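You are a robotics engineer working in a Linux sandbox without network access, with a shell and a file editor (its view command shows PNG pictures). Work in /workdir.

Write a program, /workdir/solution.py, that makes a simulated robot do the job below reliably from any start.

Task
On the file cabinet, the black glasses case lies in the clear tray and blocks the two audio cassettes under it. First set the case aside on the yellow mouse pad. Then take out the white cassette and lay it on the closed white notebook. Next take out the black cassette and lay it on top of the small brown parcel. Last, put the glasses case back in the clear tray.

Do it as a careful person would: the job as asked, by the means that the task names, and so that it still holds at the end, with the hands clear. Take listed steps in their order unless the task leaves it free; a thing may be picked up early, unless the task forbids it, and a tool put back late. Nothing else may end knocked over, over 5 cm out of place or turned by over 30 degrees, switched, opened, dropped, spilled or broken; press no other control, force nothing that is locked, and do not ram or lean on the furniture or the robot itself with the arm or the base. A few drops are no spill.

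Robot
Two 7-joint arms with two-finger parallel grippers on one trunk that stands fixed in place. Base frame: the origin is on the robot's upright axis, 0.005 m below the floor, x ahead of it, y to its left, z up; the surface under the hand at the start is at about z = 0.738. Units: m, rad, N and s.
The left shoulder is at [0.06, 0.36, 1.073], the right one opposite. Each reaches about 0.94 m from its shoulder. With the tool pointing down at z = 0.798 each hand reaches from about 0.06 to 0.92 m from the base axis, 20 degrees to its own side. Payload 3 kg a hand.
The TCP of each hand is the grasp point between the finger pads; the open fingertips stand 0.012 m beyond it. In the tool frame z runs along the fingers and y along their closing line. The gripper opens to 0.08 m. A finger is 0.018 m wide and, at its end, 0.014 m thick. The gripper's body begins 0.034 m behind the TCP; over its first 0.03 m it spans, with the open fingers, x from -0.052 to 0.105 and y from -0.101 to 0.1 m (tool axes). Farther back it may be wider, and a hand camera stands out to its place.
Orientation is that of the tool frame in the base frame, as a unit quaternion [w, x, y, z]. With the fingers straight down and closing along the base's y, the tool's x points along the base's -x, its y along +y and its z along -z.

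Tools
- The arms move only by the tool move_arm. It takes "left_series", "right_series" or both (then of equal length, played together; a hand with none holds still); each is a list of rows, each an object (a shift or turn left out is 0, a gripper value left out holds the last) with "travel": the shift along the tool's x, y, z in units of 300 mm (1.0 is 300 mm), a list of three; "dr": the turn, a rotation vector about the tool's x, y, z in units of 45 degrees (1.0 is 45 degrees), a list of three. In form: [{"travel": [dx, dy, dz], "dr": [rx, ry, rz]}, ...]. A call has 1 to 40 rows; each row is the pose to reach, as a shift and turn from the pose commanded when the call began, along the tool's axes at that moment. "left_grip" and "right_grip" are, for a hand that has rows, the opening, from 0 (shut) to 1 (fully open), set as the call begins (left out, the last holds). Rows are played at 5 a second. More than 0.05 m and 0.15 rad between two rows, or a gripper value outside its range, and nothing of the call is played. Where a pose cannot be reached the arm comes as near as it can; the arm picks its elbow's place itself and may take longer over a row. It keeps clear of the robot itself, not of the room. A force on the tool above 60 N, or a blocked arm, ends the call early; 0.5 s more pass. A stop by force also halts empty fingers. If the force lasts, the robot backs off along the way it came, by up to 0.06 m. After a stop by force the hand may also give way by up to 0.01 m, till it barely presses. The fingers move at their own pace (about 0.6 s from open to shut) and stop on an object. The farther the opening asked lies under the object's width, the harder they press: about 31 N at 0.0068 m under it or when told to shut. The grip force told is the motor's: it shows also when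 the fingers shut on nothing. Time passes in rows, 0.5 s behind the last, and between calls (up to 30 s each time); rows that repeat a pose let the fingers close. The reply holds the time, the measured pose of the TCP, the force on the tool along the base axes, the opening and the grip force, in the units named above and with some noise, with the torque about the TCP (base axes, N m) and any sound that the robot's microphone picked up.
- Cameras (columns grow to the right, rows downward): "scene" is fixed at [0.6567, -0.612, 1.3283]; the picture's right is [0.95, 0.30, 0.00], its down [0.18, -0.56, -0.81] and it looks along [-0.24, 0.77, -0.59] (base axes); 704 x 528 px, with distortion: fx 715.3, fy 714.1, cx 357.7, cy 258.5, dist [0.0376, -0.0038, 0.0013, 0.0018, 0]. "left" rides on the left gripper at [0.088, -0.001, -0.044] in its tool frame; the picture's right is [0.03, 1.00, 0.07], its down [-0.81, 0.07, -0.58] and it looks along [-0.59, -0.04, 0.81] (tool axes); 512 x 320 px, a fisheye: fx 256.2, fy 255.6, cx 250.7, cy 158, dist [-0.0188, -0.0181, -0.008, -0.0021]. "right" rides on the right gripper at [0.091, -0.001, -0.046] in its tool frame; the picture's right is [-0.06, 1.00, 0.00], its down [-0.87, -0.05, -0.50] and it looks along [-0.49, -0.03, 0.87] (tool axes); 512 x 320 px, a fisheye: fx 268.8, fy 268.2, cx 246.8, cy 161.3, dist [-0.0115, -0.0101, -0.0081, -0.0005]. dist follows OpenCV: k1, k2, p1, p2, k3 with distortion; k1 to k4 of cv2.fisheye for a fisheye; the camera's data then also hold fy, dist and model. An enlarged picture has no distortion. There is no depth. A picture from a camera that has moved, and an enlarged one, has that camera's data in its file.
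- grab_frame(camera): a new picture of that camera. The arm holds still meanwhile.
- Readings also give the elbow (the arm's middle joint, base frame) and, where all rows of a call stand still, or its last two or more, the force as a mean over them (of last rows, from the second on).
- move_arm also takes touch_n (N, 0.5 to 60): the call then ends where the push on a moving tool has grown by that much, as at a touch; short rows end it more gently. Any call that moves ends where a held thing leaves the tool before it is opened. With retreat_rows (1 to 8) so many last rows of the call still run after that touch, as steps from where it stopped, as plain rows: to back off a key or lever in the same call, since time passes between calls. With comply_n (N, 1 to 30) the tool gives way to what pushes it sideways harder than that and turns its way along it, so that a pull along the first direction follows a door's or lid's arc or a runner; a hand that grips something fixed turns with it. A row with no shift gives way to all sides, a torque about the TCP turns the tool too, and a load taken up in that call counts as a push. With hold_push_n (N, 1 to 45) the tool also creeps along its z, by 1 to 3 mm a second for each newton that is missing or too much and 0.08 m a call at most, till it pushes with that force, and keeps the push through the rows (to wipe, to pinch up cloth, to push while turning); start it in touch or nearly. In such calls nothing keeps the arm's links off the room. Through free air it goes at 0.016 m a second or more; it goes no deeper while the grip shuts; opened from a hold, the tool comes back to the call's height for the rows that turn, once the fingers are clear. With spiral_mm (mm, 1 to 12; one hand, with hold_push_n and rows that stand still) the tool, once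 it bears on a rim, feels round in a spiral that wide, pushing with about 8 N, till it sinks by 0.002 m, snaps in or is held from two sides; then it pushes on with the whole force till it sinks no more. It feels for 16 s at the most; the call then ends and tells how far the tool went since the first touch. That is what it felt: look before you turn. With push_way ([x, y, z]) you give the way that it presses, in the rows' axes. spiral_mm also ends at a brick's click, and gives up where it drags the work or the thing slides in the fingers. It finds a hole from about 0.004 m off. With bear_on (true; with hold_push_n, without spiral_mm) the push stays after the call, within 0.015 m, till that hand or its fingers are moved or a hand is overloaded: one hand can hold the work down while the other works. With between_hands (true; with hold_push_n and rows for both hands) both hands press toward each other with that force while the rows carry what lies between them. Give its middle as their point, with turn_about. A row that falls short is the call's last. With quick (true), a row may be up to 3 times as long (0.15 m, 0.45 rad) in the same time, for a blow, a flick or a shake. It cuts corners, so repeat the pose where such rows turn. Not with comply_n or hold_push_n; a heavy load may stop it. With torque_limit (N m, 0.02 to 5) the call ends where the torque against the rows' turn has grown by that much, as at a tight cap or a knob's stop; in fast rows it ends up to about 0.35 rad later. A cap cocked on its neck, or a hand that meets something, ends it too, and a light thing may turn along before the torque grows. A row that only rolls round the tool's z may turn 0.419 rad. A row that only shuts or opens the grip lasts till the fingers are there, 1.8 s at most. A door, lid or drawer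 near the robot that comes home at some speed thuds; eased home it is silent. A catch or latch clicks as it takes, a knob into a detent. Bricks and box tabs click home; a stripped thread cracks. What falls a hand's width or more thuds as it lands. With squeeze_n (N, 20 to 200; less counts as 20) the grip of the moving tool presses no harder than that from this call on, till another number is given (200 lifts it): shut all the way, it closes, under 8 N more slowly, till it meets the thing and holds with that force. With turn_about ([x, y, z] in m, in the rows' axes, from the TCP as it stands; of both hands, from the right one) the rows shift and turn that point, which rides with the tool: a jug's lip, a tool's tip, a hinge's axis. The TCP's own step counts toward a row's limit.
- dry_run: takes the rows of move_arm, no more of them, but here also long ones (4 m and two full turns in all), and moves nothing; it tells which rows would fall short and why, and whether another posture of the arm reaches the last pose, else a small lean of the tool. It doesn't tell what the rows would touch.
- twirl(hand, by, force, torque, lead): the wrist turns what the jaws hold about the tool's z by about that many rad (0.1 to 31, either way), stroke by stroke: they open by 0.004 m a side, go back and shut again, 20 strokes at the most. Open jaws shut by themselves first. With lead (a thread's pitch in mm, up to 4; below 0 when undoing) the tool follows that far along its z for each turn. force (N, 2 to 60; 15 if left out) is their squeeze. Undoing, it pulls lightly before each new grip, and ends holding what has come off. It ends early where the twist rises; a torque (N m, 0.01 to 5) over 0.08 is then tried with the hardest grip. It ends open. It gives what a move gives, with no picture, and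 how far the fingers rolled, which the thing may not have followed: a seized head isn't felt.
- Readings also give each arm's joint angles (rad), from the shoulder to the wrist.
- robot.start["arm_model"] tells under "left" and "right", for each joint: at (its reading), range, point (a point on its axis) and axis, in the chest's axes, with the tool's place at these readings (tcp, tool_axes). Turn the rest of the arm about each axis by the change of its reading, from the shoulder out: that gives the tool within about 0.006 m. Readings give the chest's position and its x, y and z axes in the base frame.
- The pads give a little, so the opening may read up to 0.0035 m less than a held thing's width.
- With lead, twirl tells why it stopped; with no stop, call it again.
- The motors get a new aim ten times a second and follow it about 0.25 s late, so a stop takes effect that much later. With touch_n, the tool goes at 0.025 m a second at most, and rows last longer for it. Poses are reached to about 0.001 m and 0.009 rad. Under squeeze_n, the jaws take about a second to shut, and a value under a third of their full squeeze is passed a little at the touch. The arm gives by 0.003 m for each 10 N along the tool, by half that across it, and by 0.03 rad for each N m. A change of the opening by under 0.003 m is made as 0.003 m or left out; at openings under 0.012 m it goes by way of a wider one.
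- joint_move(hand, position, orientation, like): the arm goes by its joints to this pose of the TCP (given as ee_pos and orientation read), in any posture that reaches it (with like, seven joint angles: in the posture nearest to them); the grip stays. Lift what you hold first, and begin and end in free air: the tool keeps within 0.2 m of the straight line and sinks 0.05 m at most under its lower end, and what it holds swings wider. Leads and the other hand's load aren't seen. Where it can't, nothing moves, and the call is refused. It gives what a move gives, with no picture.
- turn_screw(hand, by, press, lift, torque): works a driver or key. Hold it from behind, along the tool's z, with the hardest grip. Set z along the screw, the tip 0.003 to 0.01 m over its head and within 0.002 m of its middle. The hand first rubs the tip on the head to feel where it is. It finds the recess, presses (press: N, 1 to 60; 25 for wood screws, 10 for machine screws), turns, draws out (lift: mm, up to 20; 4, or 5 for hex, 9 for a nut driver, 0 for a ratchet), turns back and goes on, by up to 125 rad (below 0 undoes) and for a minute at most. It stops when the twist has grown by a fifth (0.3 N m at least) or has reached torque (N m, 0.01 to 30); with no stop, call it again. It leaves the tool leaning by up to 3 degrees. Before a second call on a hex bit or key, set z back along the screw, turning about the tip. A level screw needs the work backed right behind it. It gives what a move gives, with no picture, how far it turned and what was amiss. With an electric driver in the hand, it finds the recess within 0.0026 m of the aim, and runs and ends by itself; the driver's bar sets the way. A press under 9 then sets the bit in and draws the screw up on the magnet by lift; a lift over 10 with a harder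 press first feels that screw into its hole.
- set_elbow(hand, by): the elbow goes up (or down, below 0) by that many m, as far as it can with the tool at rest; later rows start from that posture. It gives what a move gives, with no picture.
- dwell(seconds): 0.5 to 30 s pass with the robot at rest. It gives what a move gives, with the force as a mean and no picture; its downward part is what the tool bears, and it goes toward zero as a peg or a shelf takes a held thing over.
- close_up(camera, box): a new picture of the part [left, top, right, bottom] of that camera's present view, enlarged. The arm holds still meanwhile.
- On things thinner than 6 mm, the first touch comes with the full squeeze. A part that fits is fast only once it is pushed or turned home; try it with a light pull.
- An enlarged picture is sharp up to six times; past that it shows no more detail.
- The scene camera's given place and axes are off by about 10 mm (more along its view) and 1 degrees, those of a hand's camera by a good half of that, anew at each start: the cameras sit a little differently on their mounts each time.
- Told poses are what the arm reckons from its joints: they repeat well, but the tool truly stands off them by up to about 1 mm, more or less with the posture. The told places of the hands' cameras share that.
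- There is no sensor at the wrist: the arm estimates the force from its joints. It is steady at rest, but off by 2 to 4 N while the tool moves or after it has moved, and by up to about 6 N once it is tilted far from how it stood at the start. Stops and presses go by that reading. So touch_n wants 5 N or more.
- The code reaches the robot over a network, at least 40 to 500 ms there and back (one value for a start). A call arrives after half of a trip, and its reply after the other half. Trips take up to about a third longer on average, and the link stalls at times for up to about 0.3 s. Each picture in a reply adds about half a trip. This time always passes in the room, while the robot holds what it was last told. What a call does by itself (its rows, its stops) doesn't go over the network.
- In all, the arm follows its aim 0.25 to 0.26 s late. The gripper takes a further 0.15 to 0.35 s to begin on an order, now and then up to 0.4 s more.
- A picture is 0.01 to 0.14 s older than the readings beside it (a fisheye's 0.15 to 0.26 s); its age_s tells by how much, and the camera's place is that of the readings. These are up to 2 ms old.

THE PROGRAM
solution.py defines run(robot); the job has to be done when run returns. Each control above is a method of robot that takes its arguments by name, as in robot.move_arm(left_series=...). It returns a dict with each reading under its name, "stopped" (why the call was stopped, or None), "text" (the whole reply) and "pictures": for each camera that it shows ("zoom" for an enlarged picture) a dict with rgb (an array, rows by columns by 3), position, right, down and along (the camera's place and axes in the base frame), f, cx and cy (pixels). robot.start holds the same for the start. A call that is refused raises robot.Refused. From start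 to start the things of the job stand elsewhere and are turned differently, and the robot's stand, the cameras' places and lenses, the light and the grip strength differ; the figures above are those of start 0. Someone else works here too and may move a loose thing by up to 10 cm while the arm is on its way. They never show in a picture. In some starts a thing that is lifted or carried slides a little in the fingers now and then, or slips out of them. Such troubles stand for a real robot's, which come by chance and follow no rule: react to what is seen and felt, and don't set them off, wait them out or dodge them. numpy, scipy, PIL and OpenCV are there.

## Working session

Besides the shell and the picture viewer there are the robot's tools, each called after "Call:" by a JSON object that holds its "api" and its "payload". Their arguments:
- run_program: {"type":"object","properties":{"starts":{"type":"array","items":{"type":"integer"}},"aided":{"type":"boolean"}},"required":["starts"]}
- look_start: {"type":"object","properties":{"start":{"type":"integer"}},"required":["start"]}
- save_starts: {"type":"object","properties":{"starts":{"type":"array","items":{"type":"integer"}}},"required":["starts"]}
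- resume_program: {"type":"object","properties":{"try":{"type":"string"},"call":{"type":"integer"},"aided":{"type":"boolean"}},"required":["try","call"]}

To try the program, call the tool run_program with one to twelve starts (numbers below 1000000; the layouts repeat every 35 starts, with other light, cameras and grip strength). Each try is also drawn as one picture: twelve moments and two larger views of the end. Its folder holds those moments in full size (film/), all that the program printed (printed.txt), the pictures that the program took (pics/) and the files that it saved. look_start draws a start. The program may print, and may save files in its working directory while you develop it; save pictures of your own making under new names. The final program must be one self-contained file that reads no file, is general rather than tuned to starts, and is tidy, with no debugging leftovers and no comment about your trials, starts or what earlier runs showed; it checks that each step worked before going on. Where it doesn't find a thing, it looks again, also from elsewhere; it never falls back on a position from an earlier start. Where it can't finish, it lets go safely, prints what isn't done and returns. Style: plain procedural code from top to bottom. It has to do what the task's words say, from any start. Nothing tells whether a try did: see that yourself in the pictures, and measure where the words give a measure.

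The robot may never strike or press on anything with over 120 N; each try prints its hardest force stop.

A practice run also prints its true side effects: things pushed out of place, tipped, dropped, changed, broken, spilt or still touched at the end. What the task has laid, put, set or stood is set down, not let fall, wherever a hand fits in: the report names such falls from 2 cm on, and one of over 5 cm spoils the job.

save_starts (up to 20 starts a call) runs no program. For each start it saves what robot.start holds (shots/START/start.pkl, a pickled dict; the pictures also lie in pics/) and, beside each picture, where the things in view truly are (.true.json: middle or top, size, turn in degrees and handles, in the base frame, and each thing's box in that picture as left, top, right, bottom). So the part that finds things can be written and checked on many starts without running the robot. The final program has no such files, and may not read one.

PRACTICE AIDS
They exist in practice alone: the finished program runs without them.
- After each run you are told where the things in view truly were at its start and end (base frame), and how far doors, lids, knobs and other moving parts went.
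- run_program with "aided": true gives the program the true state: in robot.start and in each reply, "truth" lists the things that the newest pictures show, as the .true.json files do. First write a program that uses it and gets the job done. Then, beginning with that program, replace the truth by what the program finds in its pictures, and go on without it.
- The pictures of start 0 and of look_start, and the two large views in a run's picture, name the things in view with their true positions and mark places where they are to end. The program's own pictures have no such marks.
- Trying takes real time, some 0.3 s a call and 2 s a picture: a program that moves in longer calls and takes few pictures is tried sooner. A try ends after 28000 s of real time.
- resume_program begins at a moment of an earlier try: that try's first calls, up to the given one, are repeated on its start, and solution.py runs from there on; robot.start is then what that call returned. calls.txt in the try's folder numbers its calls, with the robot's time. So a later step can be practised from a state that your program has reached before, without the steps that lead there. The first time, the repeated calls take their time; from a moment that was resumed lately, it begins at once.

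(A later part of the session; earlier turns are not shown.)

```bash
cd /workdir/dev && wc -l main.py && sed -n 1,330p main.py
```

```text
1061 main.py
"""Set the glasses case aside, lay out the two cassettes from under it, and put the case back.

Things are found by fitting their outlines to enlarged pictures from the two hand cameras.
Poses are 4 x 4 matrices in the base frame. A thing's pose is at its middle, with x along its
length; the strap of the glasses case is on its -y side. A grasp is the tool's pose in that frame.
"""
from contextlib import suppress
from itertools import product
from types import SimpleNamespace

import cv2
import numpy as np
from scipy import fft, ndimage
from scipy.spatial import cKDTree
from scipy.spatial.transform import Rotation

STEPS = (("case", "pad"), ("white", "notebook"), ("black", "parcel"), ("case", "tray"))
LABEL = {"case": "glasses case", "white": "white cassette", "black": "black cassette",
         "pad": "mouse pad", "notebook": "notebook", "parcel": "parcel", "tray": "tray"}
CASSETTES = ("white", "black")
CARRIED = ("case",) + CASSETTES
# Where a thing can change hands when no arm reaches both ends of its way.
STOPOVER = {"case": "pad", "white": "parcel", "black": "white"}

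SIZE = {"case": (0.154, 0.0594, 0.0385), "white": (0.1, 0.064, 0.011), "black": (0.1, 0.064, 0.011),
        "pad": (0.195, 0.107, 0.003), "notebook": (0.2, 0.143, 0.0125), "parcel": (0.13, 0.1, 0.06),
        "tray": (0.194, 0.136, 0.039)}
STRAP = 0.01  # how far the strap stands off the case
TRAY_FLOOR = 0.004
ON_EDGE = np.sin(np.radians(54))

# The mix of red, green and blue in which a thing stands out, and how well its edges have to show.
GREY = (1 / 3, 1 / 3, 1 / 3)
TINT = {"case": (-0.6, -0.4, 0), "white": GREY, "black": GREY,
        "pad": (0, 1, -1), "notebook": (0, 0.2, 0.8), "parcel": (1, 0, -1), "tray": GREY}
MIN_CONTRAST = {"case": 3, "white": 4, "black": 4, "pad": 4, "notebook": 2.5, "parcel": 3, "tray": 0.8}
MIN_SUPPORT = {"case": 0.76, "white": 0.82, "black": 0.82, "pad": 0.72, "notebook": 0.8, "parcel": 0.72, "tray": 0.62}
# How far a fit may change a thing's place (3), turn (3) and size (2), and the camera's place (3) and turn (3).
FLAT = np.r_[0.05, 0.05, 0, 0, 0, 0.3, 0.03, 0.03, [0] * 6]
LOOSE = np.r_[0.05, 0.05, 0.015, 0.2, 0.2, 0.3, 0.02, 0, [0] * 6]
GRIPPED = np.r_[0.02, 0.002, 0.01, 0.1, 0.2, 0.003, 0, 0, [0] * 6]
WITH_CAMERA = np.r_[0.05, 0.05, 0.02, 0, 0, 0.3, 0.03, 0, [0.007] * 3, [0.012] * 3]
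FINE = [0.003, 0.002, 0.002]  # how far edges are sought in a fit's last rounds
# How a thing may lie after a fall: its height over the cabinet, its pitch and its roll.
LIES = ((0.006, 0, 0), (0.03, 0, 0), (0.06, 0, 0), (0.025, 0, 0.7), (0.025, 0, -0.7),
        (0.03, 0, 1.2), (0.03, 0, -1.2), (0.025, 0.55, 0), (0.025, -0.55, 0))

HANDS = ("right", "left")
OTHER = {"right": "left", "left": "right"}
SHOULDER = {"right": np.array([0.06, -0.36, 1.073]), "left": np.array([0.06, 0.36, 1.073])}
UPPER_ARM, FOREARM, FOREARM_CRANK = 0.3266, 0.3928, 0.21
TIP = 0.012
OPEN = 0.08
FINGER_LANE = 0.019
LEANS = (-0.4, -0.2, 0, 0.1, 0.2, 0.3, 0.4)
HAND_BALLS = np.array(
    [(0, y, -0.054, 0.021) for y in np.linspace(-0.084, 0.084, 9)]
    + [(0, y, -0.088, 0.034) for y in np.linspace(-0.074, 0.074, 5)]
    + [(0, y, -0.14, 0.045) for y in (-0.055, 0, 0.055)]
    + [(-0.042, 0, -0.066, 0.024), (0.095, 0, -0.068, 0.024), (0.055, 0, -0.086, 0.015)]
    + [(0, 0, -0.2, 0.055), (0, 0, -0.26, 0.055)])

DOWN = np.diag([-1.0, 1.0, -1.0, 1.0])
UP = np.array([0.0, 0.0, 1.0])
WORK_MIDDLE = np.array([0.68, 0.03, 0.738])
# Views of one spot from all round: the turn from the arm's bearing, the tool's lean and the distance.
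ROUND_VIEWS = ((0, -0.35, 0.4), (-1.3, 0, 0.36), (-1.3, -0.1, 0.2), (0, 0.1, 0.2),
               (0, -0.5, 0.2), (1.3, -0.1, 0.2), (1.3, 0, 0.36))

world = SimpleNamespace()


class Setback(Exception):
    """Something did not go as planned."""


# ---------------------------------------------------------------- geometry

def frame(position=(0, 0, 0), yaw=0.0, pitch=0.0, roll=0.0):
    pose = np.eye(4)
    pose[:3, :3] = Rotation.from_euler("ZYX", [yaw, pitch, roll]).as_matrix()
    pose[:3, 3] = position
    return pose


def angles(pose):
    return Rotation.from_matrix(pose[:3, :3]).as_euler("ZYX")


def tool_pose(position, yaw, lean):
    """The tool pointing down, with its fingertips leant ahead along the heading."""
    return frame(position, yaw, -lean) @ DOWN


def raised(pose, by, direction=UP):
    pose = pose.copy()
    pose[:3, 3] += by * direction
    return pose


def apply(pose, points):
    return np.asarray(points) @ pose[:3, :3].T + pose[:3, 3]


def unit(vectors):
    return vectors / (np.linalg.norm(vectors, axis=-1, keepdims=True) + 1e-12)


def spatial(flat, height):
    """Points in space from complex points in the plane."""
    return np.stack([flat.real, flat.imag, np.broadcast_to(height, flat.shape)], axis=-1)


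def bearing(start, end):
    return np.arctan2(end[1] - start[1], end[0] - start[0])


def differ(first, second):
    change = np.linalg.inv(first) @ second
    return np.linalg.norm(change[:3, 3]) > 0.01 or Rotation.from_matrix(change[:3, :3]).magnitude() > 0.15


def cheapest(options):
    return min(options, key=lambda option: option[0])


def altered(record, **changes):
    return SimpleNamespace(**{**vars(record), **changes})


# ---------------------------------------------------------------- the arms and the room round them

def tcp(hand):
    w, x, y, z = world.reading[hand + "_orientation"]
    pose = frame(world.reading[hand + "_ee_pos"])
    pose[:3, :3] = Rotation.from_quat([x, y, z, w]).as_matrix()
    return pose


def opening(hand):
    return world.reading[hand + "_gripper_width"]


def wrist(hand, pose):
    """The wrist's centre and the direction from there to the tool's axis."""
    along = pose[:3, 2]
    flange = pose[:3, 3] - 0.207 * along
    outward = flange - SHOULDER[hand]
    outward = unit(outward - (outward @ along) * along)
    return flange - 0.088 * outward, outward


def spare_reach(hand, pose):
    """How much farther the arm could stretch; below zero where it can't take the pose."""
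    centre, outward = wrist(hand, pose)
    span = np.linalg.norm(centre - SHOULDER[hand])
    if outward @ pose[:3, 0] > 0.25 or span < 0.27:
        return -1.0
    return UPPER_ARM + FOREARM - 0.005 - span


def arm_balls(hand, pose):
    """Balls (x, y, z, radius) that cover the gripper's body, its camera, the forearm and the wrist's motor."""
    centre = wrist(hand, pose)[0]
    span = np.linalg.norm(SHOULDER[hand] - centre)
    back = (SHOULDER[hand] - centre) / span
    slope = FOREARM_CRANK + np.arccos(min(1, (span**2 + FOREARM**2 - UPPER_ARM**2) / (2 * span * FOREARM)))
    forearm = FOREARM * (np.cos(slope) * back + np.sin(slope) * unit(UP - back[2] * back))
    motor = centre + 0.075 * unit(np.cross(forearm, pose[:3, 2]) * SHOULDER[hand][1])
    return np.vstack([np.column_stack([apply(pose, HAND_BALLS[:, :3]), HAND_BALLS[:, 3]]),
                      np.linspace([*centre, 0.065], [*centre + forearm, 0.08], 7),
                      np.linspace([*motor, 0.065], [*motor + forearm / 2, 0.05], 4)])


def finger_balls(pose, width):
    centres = [(0, side * (width / 2 + max(0.006, height / 2)), TIP - height)
               for side, height in product((-1, 1), np.linspace(0.008, 0.04, 5))]
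    return np.column_stack([apply(pose, centres), np.full(len(centres), 0.008)])


def thing_balls(name, pose):
    length, width, height = world.things[name].size / 2
    radius = max(height, 0.008)
    centres = list(product(np.linspace(radius - length, length - radius, 9),
                           np.linspace(radius - width, width - radius, 5), [0]))
    return np.column_stack([apply(pose, centres), np.full(len(centres), radius + 0.001)])


def thing_points(name):
    thing = world.things[name]
    length, width, height = thing.size
    if name == "tray":
        points = np.vstack([spatial(ring(length - inset, width - inset, 0.02, count=36)[0], level)
                            for inset, level in np.linspace((0.012, height / 2), (0.03, -height / 2), 8)])
    else:
        points = list(product(*(np.linspace(-side / 2, side / 2, int(side / 0.006) + 2) for side in thing.size)))
    return apply(thing.pose, points)


def obstacles(*ignored):
    things = [thing_points(name) for name, thing in world.things.items() if thing.support and name not in ignored]
    return cKDTree(np.vstack([*world.clutter.values(), *things]))


def clearance(tree, balls):
    nearest = np.minimum(tree.query(balls[:, :3], distance_upper_bound=0.14)[0], balls[:, 2] - world.top)
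    return np.min(nearest - balls[:, 3])


# ---------------------------------------------------------------- moving

def between(start, goal, step=0.03):
    """Poses from start to goal; the heading never turns through the robot's own side."""
    first, last = (np.r_[pose[:3, 3], angles(pose @ DOWN)] for pose in (start, goal))
    count = max(np.linalg.norm((last - first)[:3]) / step, np.abs(last - first)[3:].sum() / 0.13)
    return [frame(row[:3], *row[3:]) @ DOWN for row in np.linspace(first, last, int(count) + 2)[1:]]


def through(corners, step):
    return [pose for leg in zip(corners, corners[1:]) for pose in between(*leg, step)]


def play(hand, poses, **options):
    """Move through the poses. Returns why the arm was stopped, if it was."""
    for first in range(0, len(poses), 40):
        steps = np.linalg.inv(tcp(hand)) @ poses[first:first + 40]
        options[hand + "_series"] = [
            {"travel": (step[:3, 3] / 0.3).tolist(),
             "dr": (Rotation.from_matrix(step[:3, :3]).as_rotvec() / (np.pi / 4)).tolist()} for step in steps]
        try:
            world.reading = world.robot.move_arm(**options)
        except world.robot.Refused as refusal:
            raise Setback(f"a move was refused ({refusal})") from refusal
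        if world.held:
            world.things[world.held.name].pose = tcp(world.held.hand) @ np.linalg.inv(world.held.grasp)
        if world.reading["stopped"]:
            break
    return world.reading["stopped"]


def follow(hand, poses):
    """Move through free air and come to rest at the last pose."""
    stop = play(hand, poses + poses[-1:] * 2)
    if stop or differ(tcp(hand), poses[-1]):
        raise Setback(stop or f"the {hand} arm fell short")


def glide(hand, goal):
    follow(hand, between(tcp(hand), goal, 0.015))


def feel(hand, goal):
    """Creep to the goal. Returns whether something stopped the hand on the way."""
    return play(hand, between(tcp(hand), goal, 0.002), touch_n=7)


def set_grip(hand, width):
    play(hand, [tcp(hand)] * 2, **{hand + "_grip": float(min(width / OPEN, 1))})


def lift_elbow(hand):
    """Keep the elbow high, clear of things and of the ends of the shoulder's joints."""
    if abs(world.reading[hand + "_joint angles"][2]) > 0.25:
        world.reading = world.robot.set_elbow(hand=hand, by=0.3)


def travel(hand, goal):
    """Go up, across and down to the goal, no higher than is needed to clear what is in the way."""
    start = tcp(hand)
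    held = world.held if world.held and world.held.hand == hand else None
    tree = obstacles(held and held.name)
    routes = []
    for height in min(start[2, 3], goal[2, 3]) + np.arange(0, 0.34, 0.01):
        corners = [raised(end, max(0, height - end[2, 3])) for end in (start, goal)]
        corners = [raised(corner, np.clip(-spare_reach(hand, corner), 0, 0.05), unit(SHOULDER[hand] - corner[:3, 3]))
                   for corner in corners]
        across = between(*corners, 0.01)
        balls = [arm_balls(hand, pose) for pose in across] + [finger_balls(pose, opening(hand)) for pose in across]
        if held:
            balls += [thing_balls(held.name, pose @ np.linalg.inv(held.grasp)) for pose in across]
        lack = max(0, 0.015 - clearance(tree, np.vstack(balls)))
        routes.append((lack + 0.04 * height, [start, *corners, goal]))
        if lack == 0 or height > world.top + 0.36:
            break
    corners = min(routes, key=lambda route: route[0])[1]
    follow(hand, through(corners, 0.02 if held else 0.035))
    lift_elbow(hand)


def watch_pose(hand):
    """High up on the hand's own side, with the whole cabinet in view."""
    position = np.array([0.36, 0.9 * SHOULDER[hand][1], 1.17])
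    return tool_pose(position, bearing(position, WORK_MIDDLE), 0.25)


def park(hand):
    if differ(tcp(hand), watch_pose(hand)):
        travel(hand, watch_pose(hand))


# ---------------------------------------------------------------- pictures

def camera_pose(shot):
    pose = frame(shot["position"])
    pose[:3, :3] = Rotation.from_matrix(np.column_stack([shot["right"], shot["down"], shot["along"]])).as_matrix()
    return pose


def take_picture(hand, centre, radius):
    """An enlarged picture from a hand's camera of what lies within the radius of the centre."""
    lens = world.robot.start["pictures"][hand]
    sight = apply(np.linalg.inv(tcp(hand) @ world.mount[hand]), centre)
    middle = [lens["cx"], lens["cy"]] + lens["f"] * np.arccos(unit(sight)[2]) * unit(sight[:2])
    limit = np.array(lens["rgb"].shape[1::-1])
    half = lens["f"] * min(np.arctan(radius / np.linalg.norm(sight)), 0.8) * np.array([1, 0.5])
    middle = np.clip(middle, half, limit - half)
    box = [int(value) for value in np.r_[middle - half, middle + half]]
    shot = world.robot.close_up(camera=hand, box=box)["pictures"]["zoom"]
    pose = camera_pose(shot) @ world.correction[hand]
    balls = np.vstack([arm_balls(side, tcp(side)) for side in HANDS]
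                      + [finger_balls(tcp(side), opening(side)) + [0, 0, 0, 0.005] for side in HANDS])
    balls = balls[np.linalg.norm(balls[:, :3] - pose[:3, 3], axis=1) > balls[:, 3] + 0.03]
    return SimpleNamespace(rgb=shot["rgb"].astype(np.float32), pose=pose, focal=shot["f"],
                           centre=np.array([shot["cx"], shot["cy"]]), balls=balls)


def pictures_round(hand, centre, radius, views):
    """Pictures of a spot from those of the views that an empty hand can safely take."""
    park(OTHER[hand])
    tree = obstacles()
```

```bash
cd /workdir/dev && sed -n 330,680p main.py
```

```text
    tree = obstacles()
    pictures = []
    for turn, lean, nearest in views:
        for distance in nearest + np.arange(0, 0.2, 0.03):
            pose = tool_pose(np.zeros(3), bearing(SHOULDER[hand], centre) + turn, lean)
            pose[:3, 3] = centre - apply(pose @ world.mount[hand], [0, 0, distance])
            room = clearance(tree, np.vstack([arm_balls(hand, pose), finger_balls(pose, OPEN)]))
            if spare_reach(hand, pose) > 0 and room > 0.025 and pose[2, 3] > world.top + 0.09:
                travel(hand, pose)
                pictures.append(take_picture(hand, centre, radius))
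                break
    return pictures


def project(picture, points):
    local = (points - picture.pose[:3, 3]) @ picture.pose[:3, :3]
    return picture.centre + picture.focal * local[..., :2] / np.maximum(local[..., 2:], 1e-3)


def sample(image, pixels):
    pixels = pixels.astype(np.float32)
    return cv2.remap(image, pixels[..., 0], pixels[..., 1], cv2.INTER_LINEAR, borderMode=cv2.BORDER_REPLICATE)


def in_sight(picture, points):
    """Which points lie within the picture and behind none of its balls."""
    pixels = project(picture, points)
    seen = np.all((pixels > 3) & (pixels < np.array(picture.rgb.shape[1::-1]) - 4), axis=-1)
    rays = points - picture.pose[:3, 3]
    centres = picture.balls[:, :3] - picture.pose[:3, 3]
    along = unit(rays) @ centres.T
    crossed = (centres**2).sum(1) - along**2 < picture.balls[:, 3] ** 2
    return seen & ~np.any(crossed & (along > 0) & (along < np.linalg.norm(rays, axis=-1)[..., None]), axis=-1)


def facing(name, pose, picture):
    """How squarely a camera sees a thing's face; the round case shows its outline to all sides."""
    return 1 if name == "case" else unit(picture.pose[:3, 3] - pose[:3, 3]) @ pose[:3, 2]


# ---------------------------------------------------------------- outlines

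def ring(length, width, radius=0.0, centre=0j, light=True, count=12):
    """Complex points and tangents round a rounded rectangle; the lighter side is on the left."""
    side = (np.arange(count) + 0.5) / count
    points, tangents = [], []
    for quarter, (out, across) in enumerate([(length, width), (width, length)] * 2):
        turn = 1j**quarter
        if across > 2 * radius:
            points.append(turn * (out / 2 + 1j * (side - 0.5) * (across - 2 * radius) * 0.95))
            tangents.append(np.full(count, turn * 1j))
        if radius:
            arc = np.exp(0.5j * np.pi * side[1::3])
            points.append(turn * (complex(out / 2 - radius, across / 2 - radius) + radius * arc))
            tangents.append(turn * arc * 1j)
    return np.array([centre + np.concatenate(points), np.concatenate(tangents) * (1 if light else -1)])


def stroke(start, end, count=12):
    return np.array([np.linspace(start, end, count + 2)[1:-1], np.full(count, (end - start) / abs(end - start))])


def cassette_face(name):
    """The edges on a cassette's face: window, stripe, hubs, and head guard or label."""
    edges = [ring(0.06, 0.0154, 0.0077, light=False), stroke(-0.045 + 0.0131j, 0.045 + 0.0131j)]
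    edges += [ring(0.013, 0.013, 0.0065, centre=x) for x in (-0.021, 0.021)]
    edges = [edge[:, np.abs(edge[0].imag - 0.0075) > 0.002] for edge in edges]
    if name == "white":
        edges += [stroke(-0.035 - 0.031j, -0.03 - 0.0176j, 5), stroke(-0.03 - 0.0176j, 0.03 - 0.0176j, 20),
                  stroke(0.03 - 0.0176j, 0.035 - 0.031j, 5)]
    else:
        edges += [ring(0.091, 0.0414, centre=0.0065j)]
    return np.hstack(edges)


def case_silhouette(size, eye):
    """The rim of the case, a superellipsoid with a bowed strap, as it is seen from the eye."""
    half = size / 2
    toward = unit(eye / half)
    first = unit(np.cross(toward, [0.01, 1, 0.02]))
    around = np.linspace(0, 2 * np.pi, 64, endpoint=False)[:, None]
    outward = np.cos(around) * first + np.sin(around) * np.cross(toward, first)
    angle, step = np.full_like(around, 1.3), 0.65
    for _ in range(9):
        ray = np.cos(angle) * toward + np.sin(angle) * outward
        girth = np.linalg.norm(ray[:, 1:], 2.9, axis=1, keepdims=True)
        points = half * ray / (np.abs(ray[:, :1]) ** 3.7 + girth**3.7) ** (1 / 3.7)
        normals = np.sign(ray) * np.hstack([np.abs(ray[:, :1]) ** 2.7, girth**0.8 * np.abs(ray[:, 1:]) ** 1.9]) / half
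        angle, step = angle + step * np.sign(((eye - points) * normals).sum(1, keepdims=True)), step / 2
    along = points[:, 0]
    strap = spatial(along - 1j * (half[1] + STRAP - 4.3 * along**2), 0) + 0.001 * unit(normals)
    outside = (((strap - points) * normals).sum(1) > 0) & (np.abs(along) < 0.055)
    points[outside] = strap[outside]
    return points, unit(np.cross(eye - points, normals))


def outline(name, size, pose, picture):
    """Points and tangents, in the base frame, of the edges that a thing shows to a camera."""
    eye = apply(np.linalg.inv(pose), picture.pose[:3, 3])
    length, width, height = size
    if name == "case":
        points, tangents = case_silhouette(size, eye)
        return apply(pose, points), tangents @ pose[:3, :3].T
    if name in CASSETTES:
        points, tangents = cassette_face(name)
    elif name == "tray":
        points, tangents = np.hstack([ring(length, width, 0.025),
                                      ring(length - 0.015, width - 0.013, 0.02, light=False)])
    elif name == "parcel":
        points, tangents = np.hstack([ring(length, width), ring(0.71 * length, 0.6 * width, light=False)])
    else:
        points, tangents = ring(length, width, count=20)
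    level = height / 2
    if name in ("pad", "parcel"):
        side_shows = (((complex(*eye[:2]) - points) / tangents).imag < 0) & ((points / tangents).imag < 0)
        level = np.where(side_shows, -level, level)
    return apply(pose, spatial(points, level)), spatial(tangents, 0) @ pose[:3, :3].T


# ---------------------------------------------------------------- matching outlines to pictures

def find_edges(name, picture, points, tangents, reach):
    """The picture's edges within reach (m) of an outline: their planes through the camera, and their contrast."""
    pixels = project(picture, points)
    ahead = unit(project(picture, points + 1e-4 * tangents) - pixels)
    across = ahead[:, ::-1] * [-1, 1]
    reach = np.clip(reach * picture.focal / np.linalg.norm(points.mean(0) - picture.pose[:3, 3]), 2, 40)
    steps = np.arange(-reach - 3, reach + 3, 0.5)
    line = pixels[:, None] + steps[:, None] * across[:, None]
    profile = np.mean([sample(picture.rgb, line + k * ahead[:, None]) for k in (-1.5, 0, 1.5)], axis=0) @ TINT[name]
    if name == "tray":  # the clear rim is lighter than a dark ground, and darker than a white one
        profile = -np.abs(profile - np.percentile(profile[:, len(steps) // 2], 75))
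    fall = -2 * ndimage.gaussian_filter1d(profile, 2, axis=1, order=1)
    best = np.argmax((fall * np.exp(-0.5 * (steps / reach) ** 2))[:, 4:-4], axis=1) + 4
    before, peak, after = (fall[np.arange(len(best)), best + k] for k in (-1, 0, 1))
    shift = steps[best] + 0.5 * np.clip(0.5 * (after - before) / np.maximum(2 * peak - before - after, 1e-6), -1, 1)
    found = pixels + shift[:, None] * across - picture.centre
    planes = np.column_stack([across, -(found * across).sum(1) / picture.focal])
    return unit(planes) @ picture.pose[:3, :3].T, peak


def fit(name, thing, pictures, reaches, slack):
    """Fit a thing's outline to the pictures' edges, in one round for each reach.

    Returns the thing, with the share of its outline that the edges support, and the camera's change.
    """
    stretch = np.eye(3, 2) if name == "notebook" else np.array([[name not in CASSETTES, 0]] * 3)
    pose, size, total = thing.pose, thing.size, np.zeros(14)
    for reach in reaches:
        slopes, gaps, hits = [], [], []
        for picture in pictures:
            picture = altered(picture, pose=picture.pose @ frame(total[8:11], *total[:10:-1]))
            points, tangents = outline(name, size, pose, picture)
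            planes, contrast = find_edges(name, picture, points, tangents, reach)
            rays, axes = points - picture.pose[:3, 3], picture.pose[:3, :3]
            arms, normals = (points - pose[:3, 3]) @ pose[:3, :3], planes @ pose[:3, :3]
            slope = np.hstack([normals, np.cross(arms, normals), arms * normals @ stretch,
                               -planes @ axes, np.cross(planes, rays) @ axes])
            blur = (0.0004 + np.linalg.norm(rays, axis=1) * (0.001 + 0.3 / picture.focal))[:, None]
            gap = (planes * rays / blur).sum(1)
            seen = in_sight(picture, points) & (facing(name, pose, picture) > 0.15)
            clear = contrast > MIN_CONTRAST[name]
            slopes.append((slope * slack / blur)[seen & clear])
            gaps.append(gap[seen & clear])
            hits.append((clear * np.exp(-gap**2 / 8))[seen])
        slopes, gaps, hits = np.vstack(slopes), np.concatenate(gaps), np.concatenate(hits)
        step = np.zeros(14)
        for tolerance in (8, 4, 2, 1, 1):
            weighted = slopes.T * 0.1 / (1 + ((gaps + slopes @ step) / tolerance) ** 2)
            step = -np.linalg.solve(weighted @ slopes + np.eye(14), weighted @ gaps + total / np.maximum(slack, 1e-9))
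        step *= slack
        total += step
        pose = pose @ frame(step[:3], *step[5:2:-1])
        size = np.clip(size * (1 + stretch @ step[6:8]), *np.outer((0.91, 1.09), SIZE[name]))
    support = hits.sum() / max(len(hits), 0.7 * len(points))
    return SimpleNamespace(pose=pose, size=size, support=support), frame(total[8:11], *total[:10:-1])


def candidates(name, guess, picture, radius):
    """The poses, in the plane of a guess and near it, at which a thing's outline matches the picture best."""
    cell = 0.0015 if name in CASSETTES else 0.003
    count = fft.next_fast_len(int(2 * (radius + 0.7 * guess.size[0]) / cell))
    line = (np.arange(count) - count // 2) * cell
    grid = line + 1j * line[:, None]
    plane = apply(guess.pose, spatial(grid, 0))
    view = altered(picture, pose=np.linalg.inv(guess.pose) @ picture.pose)
    eye = view.pose[:3, 3]
    image = cv2.GaussianBlur(picture.rgb @ TINT[name], (0, 0), 0.4 * cell * picture.focal / np.linalg.norm(eye))
    along_y, along_x = np.gradient(cv2.GaussianBlur(sample(image, project(picture, plane)), (0, 0), 0.8))
    slope = (along_x + 1j * along_y) * cv2.resize(in_sight(picture, plane[2::4, 2::4]).astype(float), (count, count))
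    spectrum = fft.fft2(ndimage.gaussian_filter(slope / (np.abs(slope) + MIN_CONTRAST[name]), 0.8))
    best, best_yaw = np.full(grid.shape, -1.0), np.zeros(grid.shape)
    for yaw in np.radians(np.arange(0, 360, 8) if name in CARRIED else np.arange(0, 180, 4)):
        points, tangents = outline(name, guess.size, frame(yaw=yaw), view)
        flat = eye + (points - eye) * eye[2] / (eye[2] - points[:, 2:])
        columns, rows = (np.round(flat[:, :2] / cell).astype(int) % count).T
        pattern = np.zeros(grid.shape, complex)
        np.add.at(pattern, (rows, columns), (1j * tangents[:, 0] - tangents[:, 1]) / len(points))
        score = fft.ifft2(spectrum * fft.fft2(pattern).conj()).real
        best, best_yaw = np.maximum(best, score), np.where(score > best, yaw, best_yaw)
    best[np.abs(grid) > radius] = -1
    poses = []
    for _ in range(4):
        peak = np.unravel_index(np.argmax(best), best.shape)
        poses.append(guess.pose @ frame(spatial(grid[peak], 0), best_yaw[peak]))
        best[np.abs(grid - grid[peak]) < 0.012] = -1
    return poses


def brightness(picture, pose, points):
    return sample(picture.rgb, project(picture, apply(pose, points))).sum(-1) + 10


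def strap_contrast(case, picture, side):
    """How clearly a thin dark band runs along one side of the case."""
    along, out = np.meshgrid(np.linspace(-0.02, 0.02, 15), case.size[1] / 2 + np.arange(0, 0.018, 0.0005))
    profile = np.log(brightness(picture, case.pose, spatial(along + 1j * side * out, 0)))
    return np.median((ndimage.grey_closing(profile, (15, 1)) - profile)[10:24].max(0))


def is_lookalike(name, thing, pictures):
    """Whether a match is really the other cassette, or the white writing pad under the tray."""
    if name in CASSETTES:
        spots = np.array([[-0.043 - 0.025j, 0.043 - 0.025j], [-0.038, 0.038]])
        picture = max(pictures, key=lambda view: in_sight(view, thing.pose[:3, 3]) * facing(name, thing.pose, view))
        shell, label = brightness(picture, thing.pose, spatial(spots, thing.size[2] / 2)).mean(1)
        return (shell > 0.6 * label) != (name == "white")
    return name == "notebook" and np.linalg.norm((thing.pose - world.things["tray"].pose)[:2, 3]) < 0.1


def detect(name, guess, pictures, radius):
    """The best fit of a thing within the radius of a guess at it."""
    coarse = 0.003 if name in CASSETTES else 0.008
    slack = LOOSE if name in CARRIED else FLAT
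    fits = [fit(name, guess, pictures, FINE, slack)[0]]
    for picture in (view for view in pictures if facing(name, guess.pose, view) > 0.15):
        for pose in [guess.pose] + candidates(name, guess, picture, radius):
            thing = fit(name, altered(guess, pose=pose), [picture], [coarse, coarse / 2], slack)[0]
            fits.append(fit(name, thing, pictures, [coarse] + FINE, slack)[0])
    fits = [thing for thing in fits if not is_lookalike(name, thing, pictures)]
    if not fits:
        return altered(guess, support=0)
    best = max(fits, key=lambda thing: thing.support)
    if name == "case":
        turn = strap_contrast(best, pictures[0], 1) > strap_contrast(best, pictures[0], -1) + 0.2
    else:
        turn = name not in CASSETTES and best.pose[:3, 0] @ guess.pose[:3, 0] < 0
    return fit(name, altered(best, pose=best.pose @ frame(yaw=np.pi * turn)), pictures, FINE, slack)[0]


def raised_points(pictures):
    """Points of whatever stands up from the cabinet, by matching pictures taken side by side."""
    main = pictures[0]
    eye, shape = main.pose[:3, 3], main.rgb.shape[:2]
    pixels = np.dstack(np.meshgrid(np.arange(shape[1]), np.arange(shape[0])))
    rays = np.dstack([(pixels - main.centre) / main.focal, np.ones(shape)]) @ main.pose[:3, :3].T
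    details = [cv2.GaussianBlur(picture.rgb, (0, 0), 0.7) - cv2.GaussianBlur(picture.rgb, (0, 0), 2)
               for picture in pictures]
    depths = 1 / np.linspace(1 / 2.0, 1 / 0.3, 110)
    costs = np.empty((len(depths), *shape), np.float32)
    for index, depth in enumerate(depths):
        misfit = sum(cv2.absdiff(sample(detail, project(picture, eye + depth * rays)), details[0])
                     for picture, detail in zip(pictures[1:], details[1:]))
        costs[index] = cv2.blur(cv2.cvtColor(misfit, cv2.COLOR_RGB2GRAY), (5, 5))
    best, lowest = costs.argmin(0), costs.min(0)
    for index, cost in enumerate(costs):
        cost[np.abs(best - index) <= 3] = np.inf
    points = (eye + depths[best][..., None] * rays)[(costs.min(0) > 1.4 * lowest + 0.5) & (best < len(depths) - 1)]
    points = points[(points[:, 2] > world.top + 0.025) & (np.linalg.norm(points - WORK_MIDDLE, axis=1) < 0.7)]
    points = points[in_sight(main, points)]
    for radius, area in ((0.015, 1e-4), (0.05, 4e-4)):  # stray matches have little surface round them
        neighbours = cKDTree(points).query_ball_point(points, radius, return_length=True)
        points = points[neighbours * (np.linalg.norm(points - eye, axis=1) / main.focal) ** 2 > area]
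    return points


# ---------------------------------------------------------------- finding things

def recognise(name, pictures, radius):
    """Update a thing's pose from the pictures. Returns whether they show it."""
    known = world.things[name]
    hiding = [thing_balls(other, thing.pose) for other, thing in world.things.items()
              if other in CARRIED and other != name and thing.support]
    pictures = [altered(picture, balls=np.vstack([picture.balls, *hiding])) for picture in pictures]
    thing = detect(name, known, pictures, radius)
    for level, pitch, roll in LIES if name in CARRIED else ():
        if thing.support < MIN_SUPPORT[name] + 0.1:
            pose = frame([*known.pose[:2, 3], world.top + known.size[2] / 2 + level], angles(known.pose)[0], pitch, roll)
            thing = max(thing, detect(name, altered(known, pose=pose), pictures, radius), key=lambda match: match.support)
    if thing.support < MIN_SUPPORT[name]:
        return False
    yaw, pitch, roll = angles(thing.pose)
    if name == "case" and abs(roll) < 0.3:
        thing.pose = frame(thing.pose[:3, 3], yaw, pitch)  # it rocks on its round back
    world.things[name] = thing
    return True


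def look_at(name):
    """Look at a thing with both hands from where they are. Returns whether it was seen."""
    centre = world.things[name].pose[:3, 3]
    near, far = sorted(HANDS, key=lambda hand: np.linalg.norm(tcp(hand)[:3, 3] - centre))
    return recognise(name, [take_picture(near, centre, 0.14), take_picture(far, centre, 0.21)], 0.13)


def locate(name):
    """Find a thing: where it was last seen, else from other sides, else anywhere on the cabinet."""
    if look_at(name):
        return
    centre = world.things[name].pose[:3, 3]
    hands = sorted(HANDS, key=lambda hand: np.linalg.norm(SHOULDER[hand] - centre))
    for (spot, radius, distance), hand, turn in product(((centre, 0.2, 0.28), (WORK_MIDDLE, 0.45, 0.48)), hands, (-1, 1)):
        pictures = pictures_round(hand, spot, radius, ((0, -0.25, distance), (turn, 0, distance)))
        if pictures and recognise(name, pictures, radius + np.linalg.norm((spot - centre)[:2])):
            return
    raise Setback(f"the {LABEL[name]} is nowhere to be seen")


def clutter_seen_by(hand):
    """Points that cover, with a margin, what else stands on the cabinet."""
    park(OTHER[hand])
    pictures = []
    inward = -np.sign(SHOULDER[hand][1]) * watch_pose(hand)[:3, 1]
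    for offset in (0.16 * inward, 0.08 * (inward + UP), 0.08 * inward, np.zeros(3)):
        travel(hand, frame(offset) @ watch_pose(hand))
        pictures.append(take_picture(hand, WORK_MIDDLE + 0.08 * UP, 0.45))
    points = raised_points(pictures[2:] + pictures[:2])
    for thing in world.things.values():
        if thing.support:
            beyond = np.abs(apply(np.linalg.inv(thing.pose), points)) - thing.size / 2
            points = points[np.any(beyond > [0.05, 0.05, 0.025], axis=1)]
    cells = np.unique(np.round(points / 0.01), axis=0)[:, None] + list(product((-1, 0, 1), repeat=3))
    return 0.01 * np.unique(cells.reshape(-1, 3), axis=0)


def survey():
    for hand in HANDS:
        world.clutter[hand] = clutter_seen_by(hand)


def calibrate(hand):
    """Find how a hand's camera truly sits, and the cabinet's height, from views all round the mouse pad."""
    for turn in (None, 0, -0.8, 0.8):
        overview = ([take_picture(hand, WORK_MIDDLE, 0.5)] if turn is None
                    else pictures_round(hand, WORK_MIDDLE, 0.5, [(turn, -0.2, 0.5)]))
        if not overview or not recognise("pad", overview, 0.45):
            continue
        pictures = overview + pictures_round(hand, world.things["pad"].pose[:3, 3], 0.135, ROUND_VIEWS)
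        pad, change = fit("pad", world.things["pad"], pictures, [0.03, 0.03, 0.015, 0.008] + FINE, WITH_CAMERA)
        if len(pictures) >= 5 and pad.support > 0.93:
            world.correction[hand] = change
```

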